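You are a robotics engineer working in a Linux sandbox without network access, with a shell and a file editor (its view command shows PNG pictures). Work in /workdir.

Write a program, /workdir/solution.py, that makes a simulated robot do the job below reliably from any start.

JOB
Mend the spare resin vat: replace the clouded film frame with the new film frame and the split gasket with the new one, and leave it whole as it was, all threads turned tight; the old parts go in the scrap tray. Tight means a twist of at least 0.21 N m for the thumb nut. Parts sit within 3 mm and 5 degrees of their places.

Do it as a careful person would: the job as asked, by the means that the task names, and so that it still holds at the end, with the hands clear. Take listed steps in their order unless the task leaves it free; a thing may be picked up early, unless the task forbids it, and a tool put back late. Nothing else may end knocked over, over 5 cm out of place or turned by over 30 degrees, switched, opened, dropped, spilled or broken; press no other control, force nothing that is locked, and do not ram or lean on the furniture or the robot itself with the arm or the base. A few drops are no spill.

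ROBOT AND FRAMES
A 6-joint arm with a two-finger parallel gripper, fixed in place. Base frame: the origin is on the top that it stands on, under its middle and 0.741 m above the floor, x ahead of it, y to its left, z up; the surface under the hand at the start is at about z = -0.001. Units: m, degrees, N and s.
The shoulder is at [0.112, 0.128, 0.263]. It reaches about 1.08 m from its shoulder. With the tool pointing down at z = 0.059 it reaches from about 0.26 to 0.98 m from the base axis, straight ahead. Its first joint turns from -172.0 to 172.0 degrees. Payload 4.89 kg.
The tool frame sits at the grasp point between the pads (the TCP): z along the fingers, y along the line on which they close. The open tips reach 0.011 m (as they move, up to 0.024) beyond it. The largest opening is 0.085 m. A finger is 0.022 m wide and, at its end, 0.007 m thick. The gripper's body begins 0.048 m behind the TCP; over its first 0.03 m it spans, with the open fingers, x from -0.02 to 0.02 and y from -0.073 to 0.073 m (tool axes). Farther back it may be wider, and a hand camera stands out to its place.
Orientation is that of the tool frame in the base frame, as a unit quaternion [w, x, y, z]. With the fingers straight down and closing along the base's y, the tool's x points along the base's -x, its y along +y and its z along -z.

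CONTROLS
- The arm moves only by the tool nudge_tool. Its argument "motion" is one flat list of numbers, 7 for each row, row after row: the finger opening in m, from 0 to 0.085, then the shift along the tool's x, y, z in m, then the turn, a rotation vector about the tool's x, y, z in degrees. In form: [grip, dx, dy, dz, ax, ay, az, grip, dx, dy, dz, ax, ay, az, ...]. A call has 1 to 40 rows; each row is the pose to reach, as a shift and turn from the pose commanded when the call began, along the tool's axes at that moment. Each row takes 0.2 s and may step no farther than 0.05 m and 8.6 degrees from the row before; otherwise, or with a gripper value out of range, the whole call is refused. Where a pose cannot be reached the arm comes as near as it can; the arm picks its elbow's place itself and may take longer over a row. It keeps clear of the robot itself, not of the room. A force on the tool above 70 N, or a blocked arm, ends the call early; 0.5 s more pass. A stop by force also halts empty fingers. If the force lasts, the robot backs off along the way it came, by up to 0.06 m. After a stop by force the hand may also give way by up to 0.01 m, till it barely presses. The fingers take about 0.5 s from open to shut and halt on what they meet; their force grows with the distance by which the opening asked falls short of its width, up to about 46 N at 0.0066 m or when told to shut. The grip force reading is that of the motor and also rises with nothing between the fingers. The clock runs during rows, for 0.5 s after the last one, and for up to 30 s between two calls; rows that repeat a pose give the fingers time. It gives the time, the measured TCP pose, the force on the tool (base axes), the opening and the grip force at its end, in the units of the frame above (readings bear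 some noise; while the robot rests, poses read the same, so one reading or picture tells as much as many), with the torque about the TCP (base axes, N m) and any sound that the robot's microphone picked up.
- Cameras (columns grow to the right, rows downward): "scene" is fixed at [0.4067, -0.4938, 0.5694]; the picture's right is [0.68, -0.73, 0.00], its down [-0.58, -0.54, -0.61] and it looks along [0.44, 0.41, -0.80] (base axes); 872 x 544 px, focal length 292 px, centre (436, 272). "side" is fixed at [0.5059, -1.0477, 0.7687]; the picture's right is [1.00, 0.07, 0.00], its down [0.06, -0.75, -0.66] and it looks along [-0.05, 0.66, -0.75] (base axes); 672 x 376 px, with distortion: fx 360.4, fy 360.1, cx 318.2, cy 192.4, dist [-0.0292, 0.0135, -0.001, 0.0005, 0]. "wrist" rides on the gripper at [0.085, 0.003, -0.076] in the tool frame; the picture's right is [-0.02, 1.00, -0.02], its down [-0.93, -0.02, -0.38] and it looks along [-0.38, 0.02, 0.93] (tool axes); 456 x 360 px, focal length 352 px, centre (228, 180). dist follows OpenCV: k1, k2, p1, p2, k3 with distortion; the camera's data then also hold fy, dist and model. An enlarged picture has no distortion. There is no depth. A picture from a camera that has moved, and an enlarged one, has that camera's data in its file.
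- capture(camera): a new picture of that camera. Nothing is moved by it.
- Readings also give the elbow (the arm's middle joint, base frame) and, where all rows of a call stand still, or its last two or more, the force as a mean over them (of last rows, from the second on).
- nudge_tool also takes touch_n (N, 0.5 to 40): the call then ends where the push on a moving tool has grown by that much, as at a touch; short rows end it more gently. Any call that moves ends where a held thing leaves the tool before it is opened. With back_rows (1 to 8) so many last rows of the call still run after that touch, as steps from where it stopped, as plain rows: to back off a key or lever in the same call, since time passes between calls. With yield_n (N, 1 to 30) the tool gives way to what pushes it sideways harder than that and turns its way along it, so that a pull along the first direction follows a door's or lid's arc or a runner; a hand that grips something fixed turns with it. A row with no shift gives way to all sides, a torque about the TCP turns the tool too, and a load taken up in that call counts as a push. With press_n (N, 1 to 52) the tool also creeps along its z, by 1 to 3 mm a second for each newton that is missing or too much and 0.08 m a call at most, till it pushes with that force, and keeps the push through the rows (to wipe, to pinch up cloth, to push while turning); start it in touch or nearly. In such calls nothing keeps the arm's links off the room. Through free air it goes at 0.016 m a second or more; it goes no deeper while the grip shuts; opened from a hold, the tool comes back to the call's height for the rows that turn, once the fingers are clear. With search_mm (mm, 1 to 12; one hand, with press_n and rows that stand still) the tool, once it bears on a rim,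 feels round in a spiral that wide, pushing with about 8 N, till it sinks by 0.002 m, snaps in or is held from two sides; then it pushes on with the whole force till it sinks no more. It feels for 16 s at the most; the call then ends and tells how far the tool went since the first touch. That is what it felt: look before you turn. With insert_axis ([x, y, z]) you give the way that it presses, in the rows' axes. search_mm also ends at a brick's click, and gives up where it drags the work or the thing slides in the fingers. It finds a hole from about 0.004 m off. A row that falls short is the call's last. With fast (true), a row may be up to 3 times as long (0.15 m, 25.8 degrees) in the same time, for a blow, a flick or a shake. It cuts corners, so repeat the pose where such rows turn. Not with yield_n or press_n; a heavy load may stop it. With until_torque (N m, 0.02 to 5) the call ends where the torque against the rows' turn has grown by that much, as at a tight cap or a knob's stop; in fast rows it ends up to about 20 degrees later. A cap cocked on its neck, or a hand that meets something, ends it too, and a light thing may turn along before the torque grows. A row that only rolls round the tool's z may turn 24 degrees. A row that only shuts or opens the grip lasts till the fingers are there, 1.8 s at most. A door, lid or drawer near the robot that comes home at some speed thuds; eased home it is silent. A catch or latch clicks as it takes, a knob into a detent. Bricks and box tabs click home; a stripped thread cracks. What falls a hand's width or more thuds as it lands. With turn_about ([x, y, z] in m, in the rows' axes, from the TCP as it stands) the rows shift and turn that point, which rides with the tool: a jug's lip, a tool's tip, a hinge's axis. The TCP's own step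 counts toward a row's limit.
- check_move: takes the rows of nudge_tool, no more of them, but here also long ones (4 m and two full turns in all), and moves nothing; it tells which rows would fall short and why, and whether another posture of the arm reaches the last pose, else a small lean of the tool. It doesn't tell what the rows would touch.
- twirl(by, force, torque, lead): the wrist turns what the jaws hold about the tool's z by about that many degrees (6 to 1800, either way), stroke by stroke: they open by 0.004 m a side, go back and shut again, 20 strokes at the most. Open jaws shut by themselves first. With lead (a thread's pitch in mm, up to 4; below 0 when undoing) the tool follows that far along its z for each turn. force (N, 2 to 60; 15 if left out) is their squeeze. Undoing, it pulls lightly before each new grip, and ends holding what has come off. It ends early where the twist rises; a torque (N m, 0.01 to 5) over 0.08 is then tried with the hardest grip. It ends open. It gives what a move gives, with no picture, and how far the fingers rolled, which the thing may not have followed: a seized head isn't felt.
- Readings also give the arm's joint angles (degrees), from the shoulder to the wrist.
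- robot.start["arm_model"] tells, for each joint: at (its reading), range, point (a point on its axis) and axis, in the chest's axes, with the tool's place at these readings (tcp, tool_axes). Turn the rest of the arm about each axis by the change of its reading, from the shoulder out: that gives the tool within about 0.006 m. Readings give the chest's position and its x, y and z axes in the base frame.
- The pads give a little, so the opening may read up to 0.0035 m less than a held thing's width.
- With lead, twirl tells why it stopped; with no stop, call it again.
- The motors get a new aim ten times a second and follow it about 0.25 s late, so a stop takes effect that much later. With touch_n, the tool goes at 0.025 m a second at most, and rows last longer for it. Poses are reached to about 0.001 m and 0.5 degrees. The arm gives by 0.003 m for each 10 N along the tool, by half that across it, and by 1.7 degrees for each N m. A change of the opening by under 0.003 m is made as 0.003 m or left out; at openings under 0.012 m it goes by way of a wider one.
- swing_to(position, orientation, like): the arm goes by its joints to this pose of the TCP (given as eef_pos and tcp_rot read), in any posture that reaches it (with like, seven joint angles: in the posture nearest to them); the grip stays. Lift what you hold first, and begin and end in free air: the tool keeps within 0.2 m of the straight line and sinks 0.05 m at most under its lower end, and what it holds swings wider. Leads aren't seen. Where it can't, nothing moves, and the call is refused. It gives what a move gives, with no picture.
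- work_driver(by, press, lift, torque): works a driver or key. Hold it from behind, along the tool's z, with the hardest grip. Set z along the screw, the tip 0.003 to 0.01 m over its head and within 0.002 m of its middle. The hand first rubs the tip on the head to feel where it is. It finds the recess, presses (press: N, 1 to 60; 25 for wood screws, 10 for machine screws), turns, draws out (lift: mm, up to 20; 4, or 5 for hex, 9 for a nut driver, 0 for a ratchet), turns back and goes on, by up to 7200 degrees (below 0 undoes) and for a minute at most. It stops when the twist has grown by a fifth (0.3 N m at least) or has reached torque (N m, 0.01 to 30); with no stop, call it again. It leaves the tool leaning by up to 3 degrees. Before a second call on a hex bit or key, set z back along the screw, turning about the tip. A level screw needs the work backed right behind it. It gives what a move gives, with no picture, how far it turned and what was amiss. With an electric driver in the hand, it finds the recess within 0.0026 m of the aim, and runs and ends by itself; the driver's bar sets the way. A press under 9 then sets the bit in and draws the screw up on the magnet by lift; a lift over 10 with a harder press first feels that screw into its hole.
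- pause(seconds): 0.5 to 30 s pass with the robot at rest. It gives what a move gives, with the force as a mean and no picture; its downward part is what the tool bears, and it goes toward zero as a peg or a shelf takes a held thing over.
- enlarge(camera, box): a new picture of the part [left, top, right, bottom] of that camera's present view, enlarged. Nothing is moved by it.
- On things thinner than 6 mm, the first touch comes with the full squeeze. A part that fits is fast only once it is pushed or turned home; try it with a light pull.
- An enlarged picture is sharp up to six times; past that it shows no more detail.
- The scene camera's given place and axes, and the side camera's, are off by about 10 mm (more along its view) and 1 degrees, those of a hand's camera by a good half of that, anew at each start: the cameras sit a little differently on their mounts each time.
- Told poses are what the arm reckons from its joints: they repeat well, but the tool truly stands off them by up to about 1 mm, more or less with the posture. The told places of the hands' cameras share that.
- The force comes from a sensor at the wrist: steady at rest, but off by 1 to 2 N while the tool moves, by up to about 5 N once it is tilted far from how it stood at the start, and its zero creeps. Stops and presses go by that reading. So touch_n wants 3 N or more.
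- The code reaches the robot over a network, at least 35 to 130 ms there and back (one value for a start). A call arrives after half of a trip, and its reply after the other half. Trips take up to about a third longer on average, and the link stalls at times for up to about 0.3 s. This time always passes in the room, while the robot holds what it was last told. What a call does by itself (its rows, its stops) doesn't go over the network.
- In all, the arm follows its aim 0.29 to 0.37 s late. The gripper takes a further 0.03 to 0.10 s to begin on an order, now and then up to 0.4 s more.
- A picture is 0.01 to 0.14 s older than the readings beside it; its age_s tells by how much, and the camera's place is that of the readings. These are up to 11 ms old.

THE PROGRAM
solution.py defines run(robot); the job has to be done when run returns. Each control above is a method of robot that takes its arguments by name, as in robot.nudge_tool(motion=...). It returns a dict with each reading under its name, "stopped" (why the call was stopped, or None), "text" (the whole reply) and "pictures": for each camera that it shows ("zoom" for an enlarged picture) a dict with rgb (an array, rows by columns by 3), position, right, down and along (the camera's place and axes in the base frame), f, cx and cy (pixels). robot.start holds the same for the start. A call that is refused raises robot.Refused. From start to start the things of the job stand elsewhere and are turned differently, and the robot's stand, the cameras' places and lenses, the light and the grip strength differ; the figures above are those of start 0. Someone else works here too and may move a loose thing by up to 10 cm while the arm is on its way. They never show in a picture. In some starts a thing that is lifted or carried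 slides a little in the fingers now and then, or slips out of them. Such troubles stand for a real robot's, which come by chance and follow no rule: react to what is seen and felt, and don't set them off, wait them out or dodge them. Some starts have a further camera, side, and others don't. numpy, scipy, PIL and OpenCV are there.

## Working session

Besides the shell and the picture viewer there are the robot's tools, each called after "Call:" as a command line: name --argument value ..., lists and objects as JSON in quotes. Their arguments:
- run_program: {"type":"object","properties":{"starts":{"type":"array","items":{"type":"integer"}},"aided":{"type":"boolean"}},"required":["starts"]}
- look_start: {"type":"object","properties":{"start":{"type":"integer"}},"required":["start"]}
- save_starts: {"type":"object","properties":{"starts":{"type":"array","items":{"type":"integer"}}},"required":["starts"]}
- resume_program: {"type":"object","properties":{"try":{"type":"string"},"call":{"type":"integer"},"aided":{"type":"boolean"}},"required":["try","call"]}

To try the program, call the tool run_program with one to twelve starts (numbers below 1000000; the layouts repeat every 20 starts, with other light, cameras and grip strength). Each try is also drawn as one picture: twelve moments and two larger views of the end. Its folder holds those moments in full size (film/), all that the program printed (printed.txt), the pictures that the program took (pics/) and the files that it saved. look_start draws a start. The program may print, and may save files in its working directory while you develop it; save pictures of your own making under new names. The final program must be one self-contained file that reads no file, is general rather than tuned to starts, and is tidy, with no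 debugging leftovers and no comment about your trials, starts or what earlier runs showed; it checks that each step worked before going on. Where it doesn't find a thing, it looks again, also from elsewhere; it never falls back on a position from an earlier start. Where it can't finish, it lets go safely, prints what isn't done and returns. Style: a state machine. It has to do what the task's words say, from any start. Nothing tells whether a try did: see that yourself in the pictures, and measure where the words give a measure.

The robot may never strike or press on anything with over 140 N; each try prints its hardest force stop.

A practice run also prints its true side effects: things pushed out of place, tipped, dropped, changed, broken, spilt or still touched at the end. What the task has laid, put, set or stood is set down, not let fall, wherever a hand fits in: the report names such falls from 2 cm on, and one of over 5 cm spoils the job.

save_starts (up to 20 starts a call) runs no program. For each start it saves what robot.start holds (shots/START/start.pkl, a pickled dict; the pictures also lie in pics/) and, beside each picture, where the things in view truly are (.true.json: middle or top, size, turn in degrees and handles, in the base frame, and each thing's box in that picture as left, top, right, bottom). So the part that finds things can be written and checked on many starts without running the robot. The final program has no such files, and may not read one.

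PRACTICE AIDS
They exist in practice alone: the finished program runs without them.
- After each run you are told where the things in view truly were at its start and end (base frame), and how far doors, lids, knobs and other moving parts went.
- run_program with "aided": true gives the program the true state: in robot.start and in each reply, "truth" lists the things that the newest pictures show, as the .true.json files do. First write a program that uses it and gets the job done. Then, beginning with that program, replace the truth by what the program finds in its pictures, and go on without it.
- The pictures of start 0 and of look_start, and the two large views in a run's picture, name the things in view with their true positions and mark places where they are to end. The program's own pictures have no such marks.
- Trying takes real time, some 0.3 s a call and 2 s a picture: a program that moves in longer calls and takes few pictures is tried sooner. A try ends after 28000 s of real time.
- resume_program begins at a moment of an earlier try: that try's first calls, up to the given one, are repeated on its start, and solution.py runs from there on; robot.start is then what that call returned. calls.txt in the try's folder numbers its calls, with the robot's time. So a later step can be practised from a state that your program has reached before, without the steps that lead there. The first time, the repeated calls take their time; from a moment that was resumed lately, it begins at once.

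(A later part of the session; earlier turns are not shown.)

```bash
cd /workdir && cat src/a_geometry.py src/b_arm.py
```

```text
"""Mend the spare resin vat: swap its film frame and gasket and close it up again.

The job is a state machine (class Job). Arm does the moving, and Bench keeps track of where the
things are. Poses are 4 x 4 matrices in the base frame; lengths are in metres, angles in degrees.
"""
import itertools
from contextlib import suppress
from dataclasses import dataclass, replace

import cv2
import numpy as np
from scipy import ndimage
from scipy.spatial import cKDTree
from scipy.spatial.transform import Rotation

UP = np.array([0.0, 0.0, 1.0])


class Setback(Exception):
    """A step did not work, and may be tried again."""


# ---------------------------------------------------------------------------- geometry

def pose(place=(0, 0, 0), turn=(0, 0, 0)):
    """The pose with this origin and this rotation vector."""
    result = np.eye(4)
    result[:3, :3] = Rotation.from_rotvec(turn, degrees=True).as_matrix()
    result[:3, 3] = place
    return result


def level(place, yaw):
    return pose(place, (0, 0, yaw))


def yawed(angle):
    return pose(turn=(0, 0, angle))


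def raised(frame, height):
    return pose(UP * height) @ frame


def apply(frame, points):
    return np.asarray(points) @ frame[:3, :3].T + frame[:3, 3]


def turn_of(frame):
    return Rotation.from_matrix(frame[:3, :3]).as_rotvec(degrees=True)


def yaw_of(frame):
    return np.degrees(np.arctan2(frame[1, 0], frame[0, 0]))


def tilt_of(frame):
    return np.degrees(np.arccos(np.clip(frame[2, 2], -1, 1)))


def wrap(angle, period=360):
    return (angle + period / 2) % period - period / 2


def unit(vector):
    return vector / np.linalg.norm(vector, axis=-1, keepdims=True)


def apart(one, other):
    """The level distance between two poses."""
    return np.linalg.norm(one[:2, 3] - other[:2, 3])


def lattice(*axes):
    """All points with these x, y and z values."""
    return np.array(list(itertools.product(*axes)), float)


def cheapest(options):
    """The options, tuples that begin with a cost, in order; the impossible ones are left out."""
    return sorted((option for option in options if np.isfinite(option[0])), key=lambda o: o[0])


inverse = np.linalg.inv
HAND_DOWN = pose(turn=(180, 0, 0))


# ---------------------------------------------------------------------------- arm

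SHOULDER = np.array([0.06, 0.0, 0.263])
UPPER_ARM, FOREARM, WRIST_OFFSET, WRIST_LINK, HAND_LENGTH = 0.425, 0.392, 0.134, 0.1, 0.242
ROLL_LIMIT = 168
WIDE_OPEN = 0.085
FINGERTIP = 0.0245
HAND_BALLS = np.array([  # x, y, z in the tool frame, and radius
    (0, 0.03, -0.035, 0.022), (0, -0.03, -0.035, 0.022), (0, 0.04, -0.07, 0.03),
    (0, -0.04, -0.07, 0.03), (0, 0, -0.11, 0.045), (0, 0, -0.17, 0.045),
    (0.095, 0, -0.095, 0.035), (-0.055, 0, -0.13, 0.03), (0, 0, 0.005, 0.012)])
STAND = cKDTree(lattice(np.linspace(-0.155, 0.155, 32), np.linspace(-0.215, 0.135, 36), np.linspace(0.06, 0.1, 5)))


class Posture:
    """How the arm stands, elbow up, when the tool is at a pose."""

    def __init__(self, tool):
        self.tool = tool
        along = tool[:3, 2]
        self.wrist = tool[:3, 3] - HAND_LENGTH * along
        x, y, _ = self.wrist - SHOULDER
        swing = np.arctan2(y, x) - np.arcsin(min(1, WRIST_OFFSET / np.hypot(x, y)))
        self.left = np.array([-np.sin(swing), np.cos(swing), 0])
        back = unit(np.cross(self.left, along))
        self.knuckle = self.wrist + WRIST_LINK * back
        self.forearm_end = self.knuckle - WRIST_OFFSET * self.left
        self.stretch = np.linalg.norm(self.forearm_end - SHOULDER)
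        self.ahead = np.cross(self.left, UP) @ (self.forearm_end - SHOULDER)
        self.swing = np.degrees(swing)
        self.roll = np.degrees(np.arctan2(np.cross(back, tool[:3, 0]) @ along, back @ tool[:3, 0]))

    @property
    def possible(self):
        return 0.125 < self.stretch < 0.808 and self.ahead > 0.09 and abs(self.roll) < ROLL_LIMIT + 3

    def clearance(self, obstacles):
        """The least gap between hand, wrist or forearm and a tree of obstacle points."""
        line = unit(self.forearm_end - SHOULDER)
        out = (UPPER_ARM ** 2 - FOREARM ** 2 + self.stretch ** 2) / (2 * self.stretch)
        rise = np.sqrt(max(0, UPPER_ARM ** 2 - out ** 2))
        elbow = SHOULDER + out * line + rise * np.cross(line, self.left)
        links = np.vstack([np.linspace(elbow, self.forearm_end, 9),
                           np.linspace(self.forearm_end, self.knuckle, 4), self.wrist])
        centres = np.vstack([apply(self.tool, HAND_BALLS[:, :3]), links])
        radii = np.append(HAND_BALLS[:, 3], np.full(len(links), 0.06))
        return np.min(obstacles.query(centres)[0] - radii)


def hanging(place, roll):
    """The tool pointing down at a place, with the wrist at this roll."""
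    tool = pose(place) @ HAND_DOWN
    return tool @ yawed(roll - Posture(tool).roll)


def outward(frame):
    """The level direction from the robot's axis to a pose."""
    return unit((frame[:3, 3] - SHOULDER) * (1, 1, 0))


def within_reach(tool):
    """The pose, shifted towards or away from the robot's axis till the arm gets there."""
    for _ in range(30):
        posture = Posture(tool)
        if posture.stretch < 0.8 and posture.ahead > 0.13:
            break
        tool = pose(outward(tool) * (-0.01 if posture.stretch > 0.5 else 0.01)) @ tool
    return tool


def line(start, goal, step=0.04, turn_step=8):
    """Poses on the straight way from start to goal."""
    shift, turn = goal[:3, 3] - start[:3, 3], turn_of(inverse(start) @ goal)
    count = int(max(np.linalg.norm(shift) / step, np.linalg.norm(turn) / turn_step)) + 1
    return [pose(shift * t) @ start @ pose(turn=turn * t) for t in np.arange(1, count + 1) / count]


def arc(start, goal, step=0.04, turn_step=7.5):
    """Poses on a way round the robot's axis on which the wrist's roll stays in its range."""
    first, last = Posture(start), Posture(goal)
    change = goal @ inverse(start)
    rough = (last.swing - last.roll) - (first.swing - first.roll)
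    twist = np.degrees(np.arctan2(change[1, 0] - change[0, 1], change[0, 0] + change[1, 1]))
    twist = rough + wrap(twist - rough)
    lean = turn_of(yawed(-twist) @ change)
    ends = [frame[:3, 3] - SHOULDER for frame in (start, goal)]
    a, b = [np.array([np.hypot(x, y), np.arctan2(y, x), z]) for x, y, z in ends]
    length = np.linalg.norm((b - a) * (1, max(a[0], b[0]), 1))
    count = int(max(length / step, np.hypot(twist, np.linalg.norm(lean)) / turn_step)) + 1
    way = []
    for t in np.arange(1, count + 1) / count:
        radius, bearing, z = a + t * (b - a)
        frame = yawed(t * twist) @ pose(turn=t * lean) @ start
        frame[:3, 3] = SHOULDER + (radius * np.cos(bearing), radius * np.sin(bearing), z)
        way.append(frame)
    return way


class Arm:
    """Moves the tool through poses of the base frame and keeps the latest reading."""

    def __init__(self, robot):
        self.robot = robot
        self.reading = robot.start
        self.aim = self.pose
        self.opening = min(WIDE_OPEN, robot.start["width"])
        self.obstacles = STAND

    @property
    def pose(self):
        w, x, y, z = self.reading["tcp_rot"]
        return pose(self.reading["eef_pos"], Rotation.from_quat([x, y, z, w]).as_rotvec(degrees=True))

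    @property
    def width(self):
        return self.reading["width"]

    @property
    def roll(self):
        return self.reading["joint angles"][-1]

    @property
    def twist(self):
        """The torque against a clockwise turn of the tool."""
        return -self.pose[:3, 2] @ self.reading["wrist_torque"]

    def gap(self, tool, load=None, obstacles=None):
        """The least gap between the obstacles and the arm or a load, given as points of the tool."""
        obstacles = obstacles or self.obstacles
        gap = Posture(tool).clearance(obstacles)
        return gap if load is None else min(gap, obstacles.query(apply(tool, load))[0].min())

    def strain(self, tool, load=None):
        """How unwelcome a pose is: zero when at ease, infinite when impossible."""
        posture = Posture(tool)
        if not posture.possible or self.gap(tool, load, STAND) < 0.007:
            return np.inf
        return (100 * max(0, 0.035 - self.gap(tool, load)) + max(0, abs(posture.roll) - 150) / 20
                + 60 * max(0, posture.stretch - 0.785, 0.15 - posture.ahead))

    def rows(self, poses):
        rows, before = [], np.zeros(3)
        for frame in poses:
            step = inverse(self.aim) @ frame
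            turn = turn_of(step)
            if np.linalg.norm(turn - before) > 180:
                turn += 360 * unit(-turn if np.linalg.norm(turn) > 60 else before)
            rows += [self.opening, *step[:3, 3], *turn]
            before = turn
        return [float(value) for value in rows]

    def route(self, goal, load=None, further=()):
        """The lowest way to a goal that is clear and within reach, as are any further poses; or None."""
        wanted = min(0.03, self.gap(self.aim, load), self.gap(goal, load)) - 0.005
        options = []
        for height in (0, 0.2, 0.3, 0.4):
            first, last = [within_reach(raised(end, height - end[2, 3])) if end[2, 3] < height else end
                           for end in (self.aim, goal)]
            corners = [self.aim, first, *map(within_reach, arc(first, last)[:-1]), last, goal]
            way = [tool for a, b in zip(corners, corners[1:]) if a is not b for tool in line(a, b, 0.046)]
            if min(self.gap(tool, load, STAND) for tool in way) > min(0.007, wanted):
                options.append((max(0, wanted - min(self.gap(tool, load) for tool in way)), way))
        for _, way in cheapest(options):
            reply = self.robot.check_move(motion=self.rows(way[::-3][::-1] + list(further)))
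            if not reply.get("would fall short"):
                return way
        return None

    def follow(self, poses, **options):
        """Go through the poses. Returns whether a touch or twist that was asked for came first."""
        for first in range(0, len(poses), 22):
            part = poses[first:first + 22]
            self.reading = self.robot.nudge_tool(motion=self.rows(part), **options)
            stopped = self.reading["stopped"]
            if "out of reach" in self.reading["text"]:
                self.aim = self.pose
                raise Setback("the arm fell short")
            if stopped or "press_n" in options:
                self.aim = self.pose
                if stopped and (not options or "left the tool" in stopped):
                    raise Setback(stopped)
                return True
            miss = inverse(part[-1]) @ self.pose
            trust = 0.3 if np.linalg.norm(self.reading["contact_force"]) < 2 else 0
            self.aim = part[-1] @ pose(trust * miss[:3, 3], trust * turn_of(miss))
        return False

    def go(self, goal, step=0.04, **options):
        return self.follow(line(self.aim, goal, step), **options)

    def feel(self, goal, force, near=0.0):
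        """Go gently towards a goal till the way is barred. Returns whether it was.

        A touch farther than near from the goal counts only if the tool then gets no further.
        """
        stops = []
        while self.go(goal, 0.004, touch_n=force):
            stops.append(np.linalg.norm((goal - self.pose)[:3, 3]))
            if stops[-1] < near or len(stops) > 1 and stops[-1] > stops[-2] - 0.001:
                return True
        return False

    def travel(self, goal, load=None):
        way = self.route(goal, load)
        if not way:
            raise Setback("the arm cannot get there")
        self.follow(way)

    def roll_to(self, roll, lead=0.0, step=23.5, **options):
        """Roll the wrist, advancing by the lead with each full turn."""
        turn = roll - self.roll
        turns = np.linspace(0, turn, int(abs(turn) / step) + 2)[1:]
        return self.follow([self.aim @ level(UP * lead * t / 360, t) for t in turns], **options)

    def grip(self, opening):
        self.opening = opening
        self.follow([self.aim])
        return self.width

    def force(self):
        """The mean force on the tool at rest."""
        self.reading = self.robot.pause(seconds=0.5)
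        return np.array(self.reading.get("mean force", self.reading["contact_force"]))
```

```bash
cd /workdir && cat src/c_vision.py
```

```text
# ---------------------------------------------------------------------------- shapes

@dataclass
class Solid:
    """An upright box, or a disc if it has one half size only, with an optional window."""
    half: tuple
    heights: tuple
    centre: tuple = (0, 0)
    window: tuple = ()

    def depth(self, xy, hollow=True):
        """How far points lie inside the outline; negative outside."""
        xy = xy - np.array(self.centre)

        def inside(half):
            if len(half) == 1:
                return half[0] - np.linalg.norm(xy, axis=-1)
            return np.min(np.array(half) - np.abs(xy), axis=-1)
        return np.minimum(inside(self.half), -inside(self.window) if self.window and hollow else np.inf)

    def outline(self):
        """Rows of x, y and the outward normal along the outline."""
        rows = []
        for half, sign in ((self.half, 1), (self.window, -1)):
            if len(half) == 1:
                for angle in np.radians(np.arange(0, 360, 12 if half[0] > 0.006 else 45)):
                    normal = np.array([np.cos(angle), np.sin(angle)])
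                    rows.append((*(normal * half[0] + self.centre), *(sign * normal)))
            elif half:
                for normal in np.array([(1, 0), (-1, 0), (0, 1), (0, -1)]):
                    along = normal[::-1] * half
                    count = min(24, int(np.linalg.norm(along) / 0.002))
                    for t in (2 * np.arange(count) + 1 - count) / (count + 0.5):
                        rows.append((*(normal * half + t * along + self.centre), *(sign * normal)))
        return np.array(rows)


@dataclass
class Shape:
    """A thing at its nominal size, with its origin in the middle of its underside."""
    colour: str
    solids: list

    def __post_init__(self):
        rows = np.vstack([np.insert(solid.outline(), 2, z, axis=1)
                          for solid in self.solids for z in solid.heights])
        self.points = rows[:, :3]
        self.normals = np.insert(rows[:, 3:], 2, 0, axis=1)
        self.half = np.abs(self.points[:, :2]).max(axis=0)
        self.height = self.points[:, 2].max()
        self.face = self.solids[0].heights[1]
        self.round = len(self.solids[0].half) == 1

    def depth(self, xy, hollow=True):
        return np.max([solid.depth(xy, hollow) for solid in self.solids], axis=0)

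    def edges(self, eye):
        """The edge points that stand out when seen from a point, and their normals."""
        beside = self.points + 0.00005 * self.normals
        slope = (eye - beside)[:, :2] / (eye - beside)[:, 2:]
        seen = np.ones(len(beside), bool)
        for solid in self.solids:
            rise = np.linspace(*solid.heights, 7)[:, None, None] - beside[:, 2:]
            seen &= np.all(solid.depth(beside[:, :2] + rise * slope) < 0, axis=0)
        if self.colour == "black":
            seen |= (beside[:, 2] == self.face) & (self.depth(beside[:, :2]) < 0)
        return self.points[seen], self.normals[seen]


PLATE_HALF, WINDOW_HALF, PLATE_THICKNESS = (0.1017, 0.0517), (0.0618, 0.0378), 0.003
TAB_Y, TAB_HEIGHT, GASKET_TAB_X = 0.056, 0.021, 0.039
STUD_X, STUD_TOP, CARRIER_TOP, BODY_HEIGHT, WALL_Y = 0.089, 0.061, 0.01, 0.033, 0.0415
FEET = np.array([(x, y, 0) for x in (0.095, -0.095) for y in (0.049, -0.049)])


def plate(colour, tab_x):
    tabs = [Solid((0.014, 0.0025), (0, TAB_HEIGHT), (side * tab_x, side * TAB_Y)) for side in (1, -1)]
    return Shape(colour, [Solid(PLATE_HALF, (0, PLATE_THICKNESS), window=WINDOW_HALF)] + tabs)


NEW_FRAME, OLD_FRAME = plate("blue", 0), plate("grey", 0)
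NEW_GASKET, OLD_GASKET = plate("red", GASKET_TAB_X), plate("brown", GASKET_TAB_X)
COVER = Shape("red", [Solid((0.0693, 0.0452), (0.006, 0.009)), Solid((0.019, 0.007), (0.009, 0.026))])
NUT = Shape("yellow", [Solid((0.013,), (0.006, 0.018))])
BODY = Shape("black", [Solid((0.0698, 0.0458), (0, BODY_HEIGHT), window=WINDOW_HALF)]
             + [Solid((0.0163, 0.0125), (0, BODY_HEIGHT), (side * 0.0852, 0)) for side in (1, -1)])
CARRIER = Shape("grey", [Solid((0.1055, 0.0605), (0.004, CARRIER_TOP), window=(0.063, 0.0385))]
                + [Solid((0.003,), (CARRIER_TOP, STUD_TOP), (side * STUD_X, 0)) for side in (1, -1)])
TRAY = Shape("green", [Solid((0.128, 0.157), (0, 0.029))])
LEAFLET_WIDTH, LEAFLET_HEIGHT, LEAFLET_SLOPE = 0.42, 0.29, 0.55


# ---------------------------------------------------------------------------- vision

CONTRAST = {"red": (1, -1, 0), "yellow": (0.3, 0.7, -1), "blue": (-1, 0, 1),
            "brown": (-0.2, -0.3, -0.5), "grey": (-0.33, -0.34, -0.33)}
COARSE, FINE = (24, 16, 10, 6, 3, 2), (10, 6, 3, 2)


class View:
    """A picture, balanced so that the table top is white, with the pose of its camera."""

    def __init__(self, picture):
        self.lens = np.array([[picture["f"], 0, picture["cx"] - 0.5],
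                              [0, picture.get("fy", picture["f"]), picture["cy"] - 0.5], [0, 0, 1]])
        self.frame = np.eye(4)
        self.frame[:3] = np.array([picture[key] for key in ("right", "down", "along", "position")]).T
        rgb = np.asarray(picture["rgb"], np.float32)
        if picture.get("dist") is not None:
            rgb = cv2.undistort(rgb, self.lens, np.asarray(picture["dist"], float))
        paleness = rgb.min(axis=2)
        pale = paleness >= 0.8 * np.percentile(paleness, 93)
        self.rgb = rgb / np.maximum(np.median(rgb[pale], axis=0), 1)
        self.valid = np.ones(paleness.shape, np.float32)

    def project(self, points, frame=None):
        rays = apply(inverse(self.frame if frame is None else frame), points) @ self.lens.T
        return np.where(rays[..., 2:] > 0.01, rays[..., :2] / np.maximum(rays[..., 2:], 0.01), -1e4)

    def hide(self, points):
        """Disregard the part of the picture that these points span."""
        pixels = self.project(points)
        pixels = np.round(pixels[np.abs(pixels).max(axis=1) < 1e4]).astype(np.int32)
        if len(pixels):
            cv2.fillConvexPoly(self.valid, cv2.convexHull(pixels), 0)

    def contrast(self, colour):
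        if colour == "black":
            return -0.3 * np.log(self.rgb[..., 0] + 0.1)
        if colour == "green":
            return 0.3 * cv2.GaussianBlur(self.mask(colour), (0, 0), 0.7)
        return self.rgb @ np.array(CONTRAST[colour], np.float32)

    def mask(self, colour):
        r, g, b = np.moveaxis(cv2.GaussianBlur(self.rgb, (0, 0), 0.7), 2, 0)
        high, low = np.maximum(r, np.maximum(g, b)), np.minimum(r, np.minimum(g, b))
        return self.valid * {
            "red": lambda: (r - g > 0.22) & (r > 1.35 * g) | (r - g > 0.13) & (low > 0.7),
            "yellow": lambda: (g - b > 0.25) & (g > 1.5 * b) & (r > 0.95 * g) & (r < 1.5 * g),
            "blue": lambda: np.clip((b - r - 0.15) / 0.2, 0, 1),
            "green": lambda: ndimage.binary_fill_holes((g - r > 0.05) & (g - b > 0.06) & (g > 1.2 * low)),
            "brown": lambda: np.clip(3 - 4 * low, 0, 1) * (high - low < 0.45) * (g < r + 0.02),
            "black": lambda: np.clip(np.log(0.65 / (high + 0.01)) / 1.2, 0, 1),
            "pale": lambda: low,
            "gaudy": lambda: high - low > 0.22,
            "any": lambda: 1}[colour]()


def sample(image, pixels):
    pixels = pixels.astype(np.float32)
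    return cv2.remap(image, pixels[..., 0], pixels[..., 1], cv2.INTER_LINEAR)


def grid(centre, radius, cell):
    """A level square of points round a centre; rows run along y and columns along x."""
    steps = cell * np.arange(-int(radius / cell), int(radius / cell) + 1)
    return np.stack(np.meshgrid(steps, steps, [0.0]), axis=-1)[:, :, 0] + centre


def edge_field(image, knee):
    """Two layers that hold the direction of each edge, whichever side is the brighter."""
    dy, dx = np.gradient(cv2.GaussianBlur(image, (0, 0), 0.7))
    power = dx * dx + dy * dy + knee ** 2
    return [(dx * dx - dy * dy) / power, 2 * dx * dy / power]


def overhead(views, places, colour):
    """Layers that tell what the views show at these places."""
    total, count = 0, 1e-3
    for view in views:
        pixels = view.project(places)
        valid = sample(view.valid, pixels)
        if colour == "grey":
            valid = cv2.erode(valid, np.ones((7, 7)))
            layers = edge_field(sample(view.contrast(colour), pixels), 0.02)
        else:
            layers = [sample(view.mask(colour), pixels)]
        total, count = total + valid * np.array(layers), count + valid
    return total / count


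def spot(shape, scale, views, centre, radius):
    """Likely level poses of a shape at the centre's height: (score, pose), the best first."""
    cell = 0.002 if shape.round or shape.colour == "grey" else 0.004
    places = grid(centre, radius + scale * shape.half.max(), cell)
    layers = overhead(views, places + UP * scale * shape.face, shape.colour)
    patch = grid(np.zeros(3), scale * np.linalg.norm(shape.half) + 0.025, cell)
    yaws = [0] if shape.round else np.arange(0, 180, 2 if shape.colour == "grey" else 4)
    best, best_yaw = np.zeros(places.shape[:2]), np.zeros(places.shape[:2])
    for yaw in yaws:
        depth = shape.depth(apply(yawed(-yaw), patch)[..., :2] / scale)
        inside = np.clip(0.5 + depth / cell, 0, 1)
        if shape.colour == "grey":
            kernels = edge_field(inside, 0.15)
            kernels = np.array(kernels) / np.hypot(*kernels).sum()
        else:
            border = (depth < -0.004) & (depth > -0.02)
            kernels = [inside / inside.sum() - border / border.sum()]
        score = sum(cv2.filter2D(layer, -1, kernel.astype(np.float32), borderType=0)
                    for layer, kernel in zip(layers, kernels))
        best_yaw[score > best] = yaw
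        best = np.maximum(best, score)
    peaks = (best > 0.15) & (best == ndimage.maximum_filter(best, int(2 * shape.half.min() / cell)))
    peaks &= np.abs(places - centre).max(axis=2) <= radius
    found = [(best[at], level(places[at], best_yaw[at])) for at in zip(*np.nonzero(peaks))]
    return sorted(found, key=lambda candidate: -candidate[0])[:4]


def match_edges(shape, scale, frame, view, camera, reach):
    """Pair the shape's edge points with the best edge within reach pixels across the outline."""
    points, normals = shape.edges(apply(inverse(frame), camera[:3, 3]) / scale)

    def pixel(offset):
        return view.project(apply(frame, scale * (points + 0.001 * offset)), camera)
    at = pixel(0)
    along = unit(pixel(np.cross(UP, normals)) - at + 1e-9)
    across = along[:, ::-1] * (-1, 1)
    steps = np.arange(-reach - 1.5, reach + 1.6, 0.5)
    track = at[:, None] + steps[:, None] * across[:, None]
    image = view.contrast(shape.colour)
    profile = np.mean([sample(image, track + k * along[:, None]) for k in (-2, -1, 0, 1, 2)], axis=0)
    fall = profile[:, :-4] + profile[:, 1:-3] - profile[:, 3:-1] - profile[:, 4:]
    steps = steps[2:-2]
    if shape.colour == "grey":
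        fall = np.abs(fall)
    before, middle, after = fall[:, :-2], fall[:, 1:-1], fall[:, 2:]
    merit = middle * (middle >= before) * (middle >= after) / (1 + (steps[1:-1] / reach) ** 2)
    pick = np.arange(len(at)), merit.argmax(axis=1)
    bend = np.maximum(2 * middle[pick] - before[pick] - after[pick], 1e-6)
    offset = steps[1:-1][pick[1]] + 0.25 * (after[pick] - before[pick]) / bend
    shown = sample(view.valid, track).min(axis=1) > 0.99
    good = shown & (merit[pick] > 0.07)
    return points[good], (at + offset[:, None] * across)[good], across[good], shown


def fit(shape, scale, frame, views, free=(), reaches=FINE):
    """Pull a shape's outline onto the edges in the views.

    Its level place and yaw always move; free may add "height", "tilt", "scale", "sides" for
    length and width apart, and "mount" for the error in the cameras' pose. Returns the pose, the
    scale along each axis, that error, and the share of the outline which lies on edges.
    """
    tilt, mount = 5 * ("tilt" in free), "mount" in free
    spread = np.array([0.02, 0.02, 0.01 * ("height" in free), tilt, tilt, 10 * (not shape.round),
                       0.05 * ("scale" in free)] + [0.006 * mount] * 3 + [0.8 * mount] * 3
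                      + [0.1 * ("sides" in free)] * 2 + [0])

    def unpack(state):
        change = state * spread
        return (pose(change[:3]) @ frame @ pose(turn=change[3:6]),
                scale + change[6] + change[13:], pose(change[7:10], change[10:13]))

    def misses(state):
        place, size, error = unpack(state)
        return np.concatenate([
            np.sum((view.project(apply(place, size * points), view.frame @ error) - edges) * across, 1)
            for view, (points, edges, across, _) in zip(views, matches)])

    state, active = np.zeros(len(spread)), np.eye(len(spread))[spread > 0]
    for reach in reaches:
        place, size, error = unpack(state)
        matches = [match_edges(shape, size, place, view, view.frame @ error, reach) for view in views]
        for tolerance in (reach, reach / 2, reach / 4, reach / 4):
            miss = misses(state)
            slope = np.array([(misses(state + 1e-4 * axis) - miss) / 1e-4 for axis in active])
            weighted = slope / (1 + (miss / tolerance) ** 2)
            state -= active.T @ np.linalg.solve(weighted @ slope.T + np.eye(len(active)),
                                                weighted @ miss + active @ state)
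    shown = np.concatenate([match[3] for match in matches])
    support = np.sum(np.abs(misses(state)) < 1.2) / max(shown.sum(), 0.5 * len(shown) / len(views))
    return (*unpack(state), support)


def triangulate(views):
    """The places of small marks that two of the views share."""
    marks, places = [], [np.zeros((0, 3))]
    for view in views:
        grey = np.clip(200 * view.rgb.mean(axis=2), 0, 255).astype(np.uint8)
        keys, looks = cv2.SIFT_create(contrastThreshold=0.03).detectAndCompute(grey, np.uint8(view.valid))
        if len(keys) > 5:
            marks.append((view, np.array([key.pt for key in keys]), looks))
    for (one, spots, looks), (other, other_spots, other_looks) in itertools.combinations(marks, 2):
        pairs = cv2.BFMatcher(crossCheck=True).match(looks, other_looks)
        a, b = spots[[p.queryIdx for p in pairs]], other_spots[[p.trainIdx for p in pairs]]
        found = cv2.triangulatePoints(*[v.lens @ inverse(v.frame)[:3] for v in (one, other)], a.T, b.T)
        found = (found[:3] / found[3]).T
        miss = np.linalg.norm([one.project(found) - a, other.project(found) - b], axis=2).max(axis=0)
        places.append(found[(miss < 1) & [p.distance < 250 for p in pairs]])
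    return np.vstack(places)


def leaning_card(points, table, viewer):
    """Points all over the leaflet, a card that leans away from the viewer, from marks on it."""
    count, card = 15, np.zeros((0, 3))
    for yaw in range(0, 360, 2):
        frame = level((*viewer[:2], table), yaw)
        along, away, height = apply(inverse(frame), points).T
        foot = away - LEAFLET_SLOPE * height
        near = (np.abs(foot - np.arange(0.08, 0.6, 0.004)[:, None]) < 0.008)
        on = near[near.sum(axis=1).argmax()]
        if on.sum() > count:
            count, (left, right) = on.sum(), np.percentile(along[on], (2, 98))
            unseen = np.clip(LEAFLET_WIDTH - (right - left), 0.03, 0.15)
            card = lattice(np.arange(left - unseen, right + unseen, 0.01), [np.median(foot[on])],
                           np.arange(0, LEAFLET_HEIGHT, 0.01))
            card = apply(frame, card + card[:, 2:] * (0, LEAFLET_SLOPE, 0))
    return card
```

```bash
cd /workdir && cat src/d_bench.py
```

```text
# ---------------------------------------------------------------------------- bench

@dataclass(eq=False)
class Part:
    """A part of the vat. The fingertips go to its hold and close along its y axis."""
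    name: str
    shape: Shape
    seat: tuple
    hold: tuple
    thickness: float
    place: np.ndarray = None


OPEN_FINGER = lattice((-0.03, 0.022), (0.033, 0.09), (-0.03, 0.018))
MAP_CELL = 0.005


class Bench:
    """What is known about the table and the things on it, and the looking that tells it."""

    def __init__(self, robot, arm):
        self.robot, self.arm = robot, arm
        self.mount = inverse(arm.pose) @ View(robot.start["pictures"]["wrist"]).frame
        self.mount_error = np.eye(4)
        self.fixed_cameras = [name for name in ("scene", "side") if name in robot.start["pictures"]]
        self.scale, self.table = 1.02, 0.0
        self.carrier = Part("carrier", CARRIER, (0, 0, 0), (-0.045, 0.0495, 0.002), 0.022)
        self.old_frame = Part("clouded frame", OLD_FRAME, (0, 0, 0.01), (0, TAB_Y, 0.006), 0.005)
        self.new_frame = Part("new frame", NEW_FRAME, (0, 0, 0.01), (0, TAB_Y, 0.006), 0.005)
        tab = (GASKET_TAB_X, TAB_Y, 0.006)
        self.old_gasket = Part("split gasket", OLD_GASKET, (0, 0, 0.013), tab, 0.005)
        self.new_gasket = Part("new gasket", NEW_GASKET, (0, 0, 0.013), tab, 0.005)
        self.body = Part("vat body", BODY, (0, 0, 0.016), (0, WALL_Y, 0.018), 0.0085)
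        self.cover = Part("dust cover", COVER, (0, 0, 0.043), (0, 0, 0.0125), 0.014)
        self.nuts = [Part("thumb nut", NUT, (x, 0, 0.049), (0, 0, 0.005), 0.025) for x in (STUD_X, -STUD_X)]
        self.worn, self.spares = [self.old_frame, self.old_gasket], [self.new_frame, self.new_gasket]
        self.stack = [self.carrier, self.old_frame, self.old_gasket, self.body, *self.nuts, self.cover]
        self.parts = self.stack + self.spares
        self.leaflet = np.zeros((0, 3))
        self.tray = self.tray_size = self.map = self.open_table = None

    def seat(self, part, carrier=None):
        """Where a part belongs on the carrier."""
        return (self.carrier.place if carrier is None else carrier) @ pose(self.scale * np.array(part.seat))

    def set_vat(self, carrier):
        for part in self.stack:
            part.place = self.seat(part, carrier)

    def flat(self, place):
        return level((*place[:2, 3], self.table), yaw_of(place))

    # -- taking pictures

    def picture(self):
        view = View(self.robot.capture(camera="wrist")["pictures"]["wrist"])
        view.frame = view.frame @ self.mount_error
        for side in (1, -1):
            view.hide(apply(self.arm.pose, OPEN_FINGER * (1, side, 1)))
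        view.hide(self.leaflet)
        return view

    def aimed(self, tool, target, distance, aside=0.0):
        """The tool, shifted so that its camera has the target in view at this distance."""
        ahead = apply(tool @ self.mount, distance * np.array([aside, -0.1, 1]))
        return pose(target[:3, 3] - ahead) @ tool

    def look_at(self, target, distance, earlier=()):
        """A picture of a place, taken from elsewhere than the earlier ones."""
        options = []
        for lean, yaw in itertools.product((0, 15, -12, 28), (90, 270, 0, 180)):
            tool = yawed(yaw_of(target) + yaw) @ HAND_DOWN @ pose(turn=(0, lean, 0))
            wanted = self.aimed(tool, target, distance)
            tool = within_reach(wanted)
            cost = (self.arm.strain(tool) + abs(lean) / 15 + 0.5 * (yaw % 180 == 0)
                    + 10 * apart(tool, wanted) / distance + abs(Posture(tool).roll - self.arm.roll) / 300
                    + 3 * sum(apart(tool @ self.mount, view.frame) < 0.12 for view in earlier))
            options.append((cost, tool))
        for _, tool in cheapest(options):
            way = self.arm.route(tool)
            if way:
                self.arm.opening = WIDE_OPEN
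                self.arm.follow(way)
                return self.picture()
        raise Setback("there is no place to look from")

    def circle(self, target, stations):
        """Pictures of a place from those stations (roll, lean, distance, aside) that are free."""
        views = []
        for roll, lean, distance, aside in stations:
            tool = target
            for _ in range(3):
                tool = hanging(tool[:3, 3], roll) @ pose(turn=(0, lean, 0))
                tool = within_reach(self.aimed(tool, target, distance, aside))
            way = self.arm.gap(tool) > 0.025 and Posture(tool).possible and self.arm.route(tool)
            if way:
                self.arm.follow(way)
                views.append(self.picture())
        return views

    def from_afar(self, shape, height):
        """Rough places of a shape in the fixed cameras, the likeliest first."""
        found = []
        for name in self.fixed_cameras:
            view = View(self.robot.capture(camera=name)["pictures"][name])
            found += spot(shape, self.scale, [view], np.array([0.1, 0, self.table + height]), 1.0)
        return [place for _, place in cheapest((-score, place) for score, place in found if score > 0.45)]

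    # -- the first look round

    def sight_vat(self):
        """The rough place of the vat's cover, confirmed by the wrist camera."""
        ahead = np.degrees(np.arctan2(self.arm.pose[1, 3], self.arm.pose[0, 3]))
        sweep = [yawed(ahead + turn) @ pose((reach, 0, 0.04))
                 for turn in (0, 40, -40, 80, -80) for reach in (0.4, 0.75)]
        for guess in self.from_afar(COVER, 0.04)[:3] + sweep:
            try:
                found = spot(COVER, self.scale, [self.look_at(guess, 0.5)], guess[:3, 3], 0.3)
            except Setback:
                continue
            if found and found[0][0] > 0.65:
                return found[0][1]
        raise Setback("the vat is not to be seen")

    def calibrate(self, views):
        """Fit the cover, the parts' size and the wrist camera's true seat to the views."""
        place, scale, error, support = fit(COVER, self.scale, self.cover.place, views,
                                           ("height", "tilt", "scale", "mount"), COARSE)
        if support < 0.7:
            raise Setback("the views of the vat do not agree")
        for view in views:
            view.frame = view.frame @ error
        self.scale, self.mount_error = scale[0], self.mount_error @ error
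        self.set_vat(place @ pose(-self.scale * np.array(self.cover.seat)))

    def survey(self):
        cover = self.sight_vat()
        reach = np.clip(apart(cover, pose(SHOULDER)), 0.45, 0.7)
        above = SHOULDER * (1, 1, 0) + reach * outward(cover) + 0.45 * UP
        rolls = np.arange(-165, 166, 30)[::1 if self.arm.roll < 0 else -1]
        views = []
        for roll in rolls:
            self.arm.travel(hanging(above, roll))
            views.append(self.picture())
        found = spot(COVER, self.scale, views, cover[:3, 3], 0.15)
        if not found:
            raise Setback("the vat is gone")
        self.cover.place = cover = found[0][1]
        views += self.circle(cover, [(roll, lean, 0.46, aside) for roll, lean in ((rolls[-1], 0), (0, 12))
                                     for aside in (0.38, -0.38)])
        self.calibrate(views)
        self.table = self.carrier.place[2, 3]
        marks = triangulate(views)
        marks = marks[(np.abs(marks[:, 2] - self.table - 0.16) < 0.13)
                      & (np.linalg.norm((marks - cover[:3, 3])[:, :2], axis=1) > 0.15)]
        self.leaflet = leaning_card(marks, self.table, cover[:3, 3])
        self.arm.obstacles = cKDTree(np.vstack([STAND.data, self.leaflet]))
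        for view in views:
            view.hide(self.leaflet)
        views += self.circle(cover, [(90, 28, 0.23, 0), (75, 0, 0.23, 0), (-90, 28, 0.23, 0), (-105, 0, 0.23, 0)])
        self.calibrate(views)
        for view in views:
            self.hide(view, self.stack)
        for part in self.spares:
            part.place = fit(part.shape, self.scale, self.sight(part.shape, views), views, ("height",))[0]
        self.table = np.median([part.place[2, 3] for part in (self.carrier, *self.spares)])
        for part in self.spares:
            part.place = self.flat(part.place)
            part.place = self.same_way(part.place, self.carrier.place)
        if not self.trapped():
            self.set_vat(self.flat(self.carrier.place))
        self.tray = self.sight(TRAY, views)
        self.map_table(views)

    def sight(self, shape, views):
        """The rough place of a thing that lies on the table."""
        found = spot(shape, self.scale, views, self.flat(self.carrier.place)[:3, 3], 0.6)
        places = [place for score, place in found if score > 0.25] or self.from_afar(shape, 0)
        if not places:
            raise Setback(f"the {shape.colour} thing is not to be seen")
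        return places[0]

    def map_table(self, views):
        """Map how far each spot is from the table's edge and from whatever is not a part."""
        self.map = grid(self.flat(self.carrier.place)[:3, 3], 0.55, MAP_CELL)
        paleness, seen = [overhead(views, self.map, colour)[0] for colour in ("pale", "any")]
        slope = np.stack(np.gradient(paleness)[::-1], axis=2) * ndimage.minimum_filter(seen, 5)[..., None]
        edges = []
        for yaw in range(360):
            outward = yawed(yaw)[:2, 0]
            out = (self.map - self.carrier.place[:3, 3])[..., :2] @ outward
            steps, cuts = np.histogram(out, np.arange(0.04, 0.5, 0.01), weights=slope @ outward)
            edges.append((steps.min(), out < cuts[steps.argmin()] - 0.005))
        free = (paleness > 0.62) | (self.room_from(self.parts, self.map) < 0.025)
        free = ndimage.binary_closing(free, iterations=3) & cheapest(edges)[0][1]
        self.open_table = MAP_CELL * ndimage.distance_transform_edt(free)

    # -- keeping track

    def hide(self, view, parts):
        for part in parts:
            for solid in part.shape.solids:
                view.hide(apply(part.place, self.scale * Shape("", [solid]).points))

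    @staticmethod
    def same_way(place, like):
        """The pose of a part that looks alike both ways round, turned as nearly as it can be like another."""
        return place @ yawed(180 * (abs(wrap(yaw_of(place) - yaw_of(like))) > 90))

    def match(self, part, views, radius, heights, free=()):
        """The best place of a part in the views near where it was, or None."""
        twins = [other for other in self.parts if other is not part and (
            other.shape is part.shape or other not in self.stack and part.shape.colour == "grey")]
        guesses = [(-score, guess) for z in heights
                   for score, guess in spot(part.shape, self.scale, views, np.append(part.place[:2, 3], z), radius)
                   if score > 0.3 and all(apart(guess, twin.place) > 0.02 for twin in twins)]
        starts = [part.place]
        for _, guess in cheapest(guesses)[:4]:
            guess = self.same_way(guess, part.place)
            if not free:
                guess = pose(guess[:3, 3] - part.place[:3, 3]) @ part.place @ yawed(
                    0 if part.shape.round else yaw_of(guess) - yaw_of(part.place))
            shifts = (0, 0.007, -0.007) if part is self.body else [0]
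            starts += [guess @ pose(shift) for shift in lattice(shifts, shifts, [0])]
        place, _, _, support = max((fit(part.shape, self.scale, start, views, free) for start in starts),
                                   key=lambda result: result[3])
        return place if guesses and support > 0.45 else None

    def views_of(self, part, *distances):
        views = []
        for distance in distances:
            views.append(self.look_at(raised(part.place, part.shape.face), distance, views))
            if part in self.spares:
                self.hide(views[-1], self.stack)
            if part is self.body:
                self.hide(views[-1], self.nuts)
        return views

    def find(self, part):
        """Bring a part's place up to date. Where it isn't as expected, look farther and from elsewhere."""
        expected, near = part.place, 0.22 if part.shape.round else 0.28
        views = self.views_of(part, near, near)
        place = self.search(part, views, 0.03) if tilt_of(expected) > 0.5 else self.match(part, views, 0.03, [expected[2, 3]])
        if place is not None and apart(place, expected) < 0.004:
            part.place = place
            return
        for distances, radius in (((0.42, 0.42), 0.16), ((0.55, 0.55, 0.55), 0.45)):
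            place = self.search(part, self.views_of(part, *distances), radius)
            if place is not None:
                part.place = place
                place = self.search(part, self.views_of(part, near, near), 0.03)
            part.place = expected if place is None else place
            if place is not None:
                return
        raise Setback(f"the {part.name} is not to be seen")

    def search(self, part, views, radius):
        """Like match, for a part that may lie aslant or on top of something."""
        place = self.match(part, views, radius, self.table + np.array([0, 0.016, 0.033, 0.05]), ("height", "tilt"))
        for z in (self.table, self.table + self.scale * part.seat[2]):
            if place is not None and abs(place[2, 3] - z) < 0.0025 and tilt_of(place) < 2 + 6 * part.shape.round:
                return level((*place[:2, 3], z), yaw_of(place))
        return place

    def find_vat(self):
        """Find the topmost big part of the vat, and let the others follow if it has moved."""
        top = [part for part in self.stack if part not in self.nuts][-1]
        self.find(top)
        rigid = top is self.carrier or any(nut in self.stack for nut in self.nuts)
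        if self.off_seat(top) > 0.0025 and (rigid or abs((top.place - self.seat(top))[2, 3]) < 0.003):
            self.set_vat(top.place @ pose(-self.scale * np.array(top.seat)))

    def off_seat(self, part):
        """How far the worse end of a part is from where it belongs."""
        seat = self.seat(part)
        ends = lattice([0] if part.shape.round else (STUD_X, -STUD_X), [0], [0])
        return np.linalg.norm(apply(self.same_way(part.place, seat), ends) - apply(seat, ends), axis=1).max()

    def find_tray(self):
        views = [self.look_at(self.tray @ yawed(90), 0.48)]
        for _ in range(3):
            views.append(self.look_at(self.tray @ yawed(90), 0.48, views))
            for _, guess in spot(TRAY, 1.0, views, self.tray[:3, 3], 0.25)[:1]:
                self.tray, self.tray_size, _, support = fit(TRAY, 1.0, guess, views, ("sides",), COARSE)
                if support > 0.55:
                    return
        raise Setback("the scrap tray is not to be seen")

    # -- room on the table

    def room_from(self, parts, points):
        """How far points lie outside the footprints of the parts."""
        return -self.scale * np.max([
            part.shape.depth(apply(inverse(self.flat(part.place)), points)[..., :2] / self.scale, False)
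            for part in parts], axis=0)

    def room(self, parts, points):
        """How much bare table there is round a grid of points, given the parts that lie there."""
        cells = (points - self.map[0, 0]) / MAP_CELL
        return np.minimum(sample(self.open_table, cells), self.room_from(parts, points))

    def overlaps_vat(self, part):
        return self.room_from([self.carrier], apply(part.place, self.scale * part.shape.points)).min() < 0.001

    def tray_margin(self, part, place):
        """How far inside the tray's rim a part lies at this place."""
        outline = apply(inverse(self.tray) @ place, self.scale * part.shape.points)
        return TRAY.depth((outline / self.tray_size)[:, :2]).min()

    def in_tray(self, part):
        self.find_tray()
        return self.tray_margin(part, part.place) > 0.003

    def trapped(self):
        """The spare parts that reach under the vat."""
        return [part for part in self.spares if self.overlaps_vat(part)]

    def check_room(self, place):
        """Look at a spot that should be bare, and take whatever has come there off the map."""
        view = self.look_at(place, 0.42)
        self.hide(view, self.parts)
        strays = ndimage.binary_opening(overhead([view], self.map, "gaudy")[0] > 0.5, np.ones((3, 3)))
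        self.open_table = MAP_CELL * ndimage.distance_transform_edt((self.open_table > 0) & ~strays)

    def free_places(self, part, others, margin, turns):
        """Places on the table for a part, as (cost, pose): near, little turned and roomy is best."""
        room = self.room(others, self.map)
        distance = np.linalg.norm(self.map - self.flat(self.carrier.place)[:3, 3], axis=2)
        reach = np.linalg.norm((self.map - SHOULDER)[..., :2], axis=2)
        patch = grid(np.zeros(3), self.scale * np.linalg.norm(part.shape.half), MAP_CELL)
        options = []
        for turn in turns:
            yaw = yaw_of(part.place) + turn
            footprint = part.shape.depth(apply(yawed(-yaw), patch)[..., :2] / self.scale, False) > 0
            gap = cv2.erode(room, np.uint8(footprint))
            cost = (10 * distance + abs(turn) / 60 + 100 * np.maximum(0, margin - gap)
                    + 60 * np.maximum(0, np.abs(reach - 0.61) - 0.23))
            best = (gap > 0.006) & (cost == ndimage.minimum_filter(cost, 7))
            options += [(cost[at], level(self.map[at], yaw)) for at in zip(*np.nonzero(best))]
        return cheapest(options)[:16]
```

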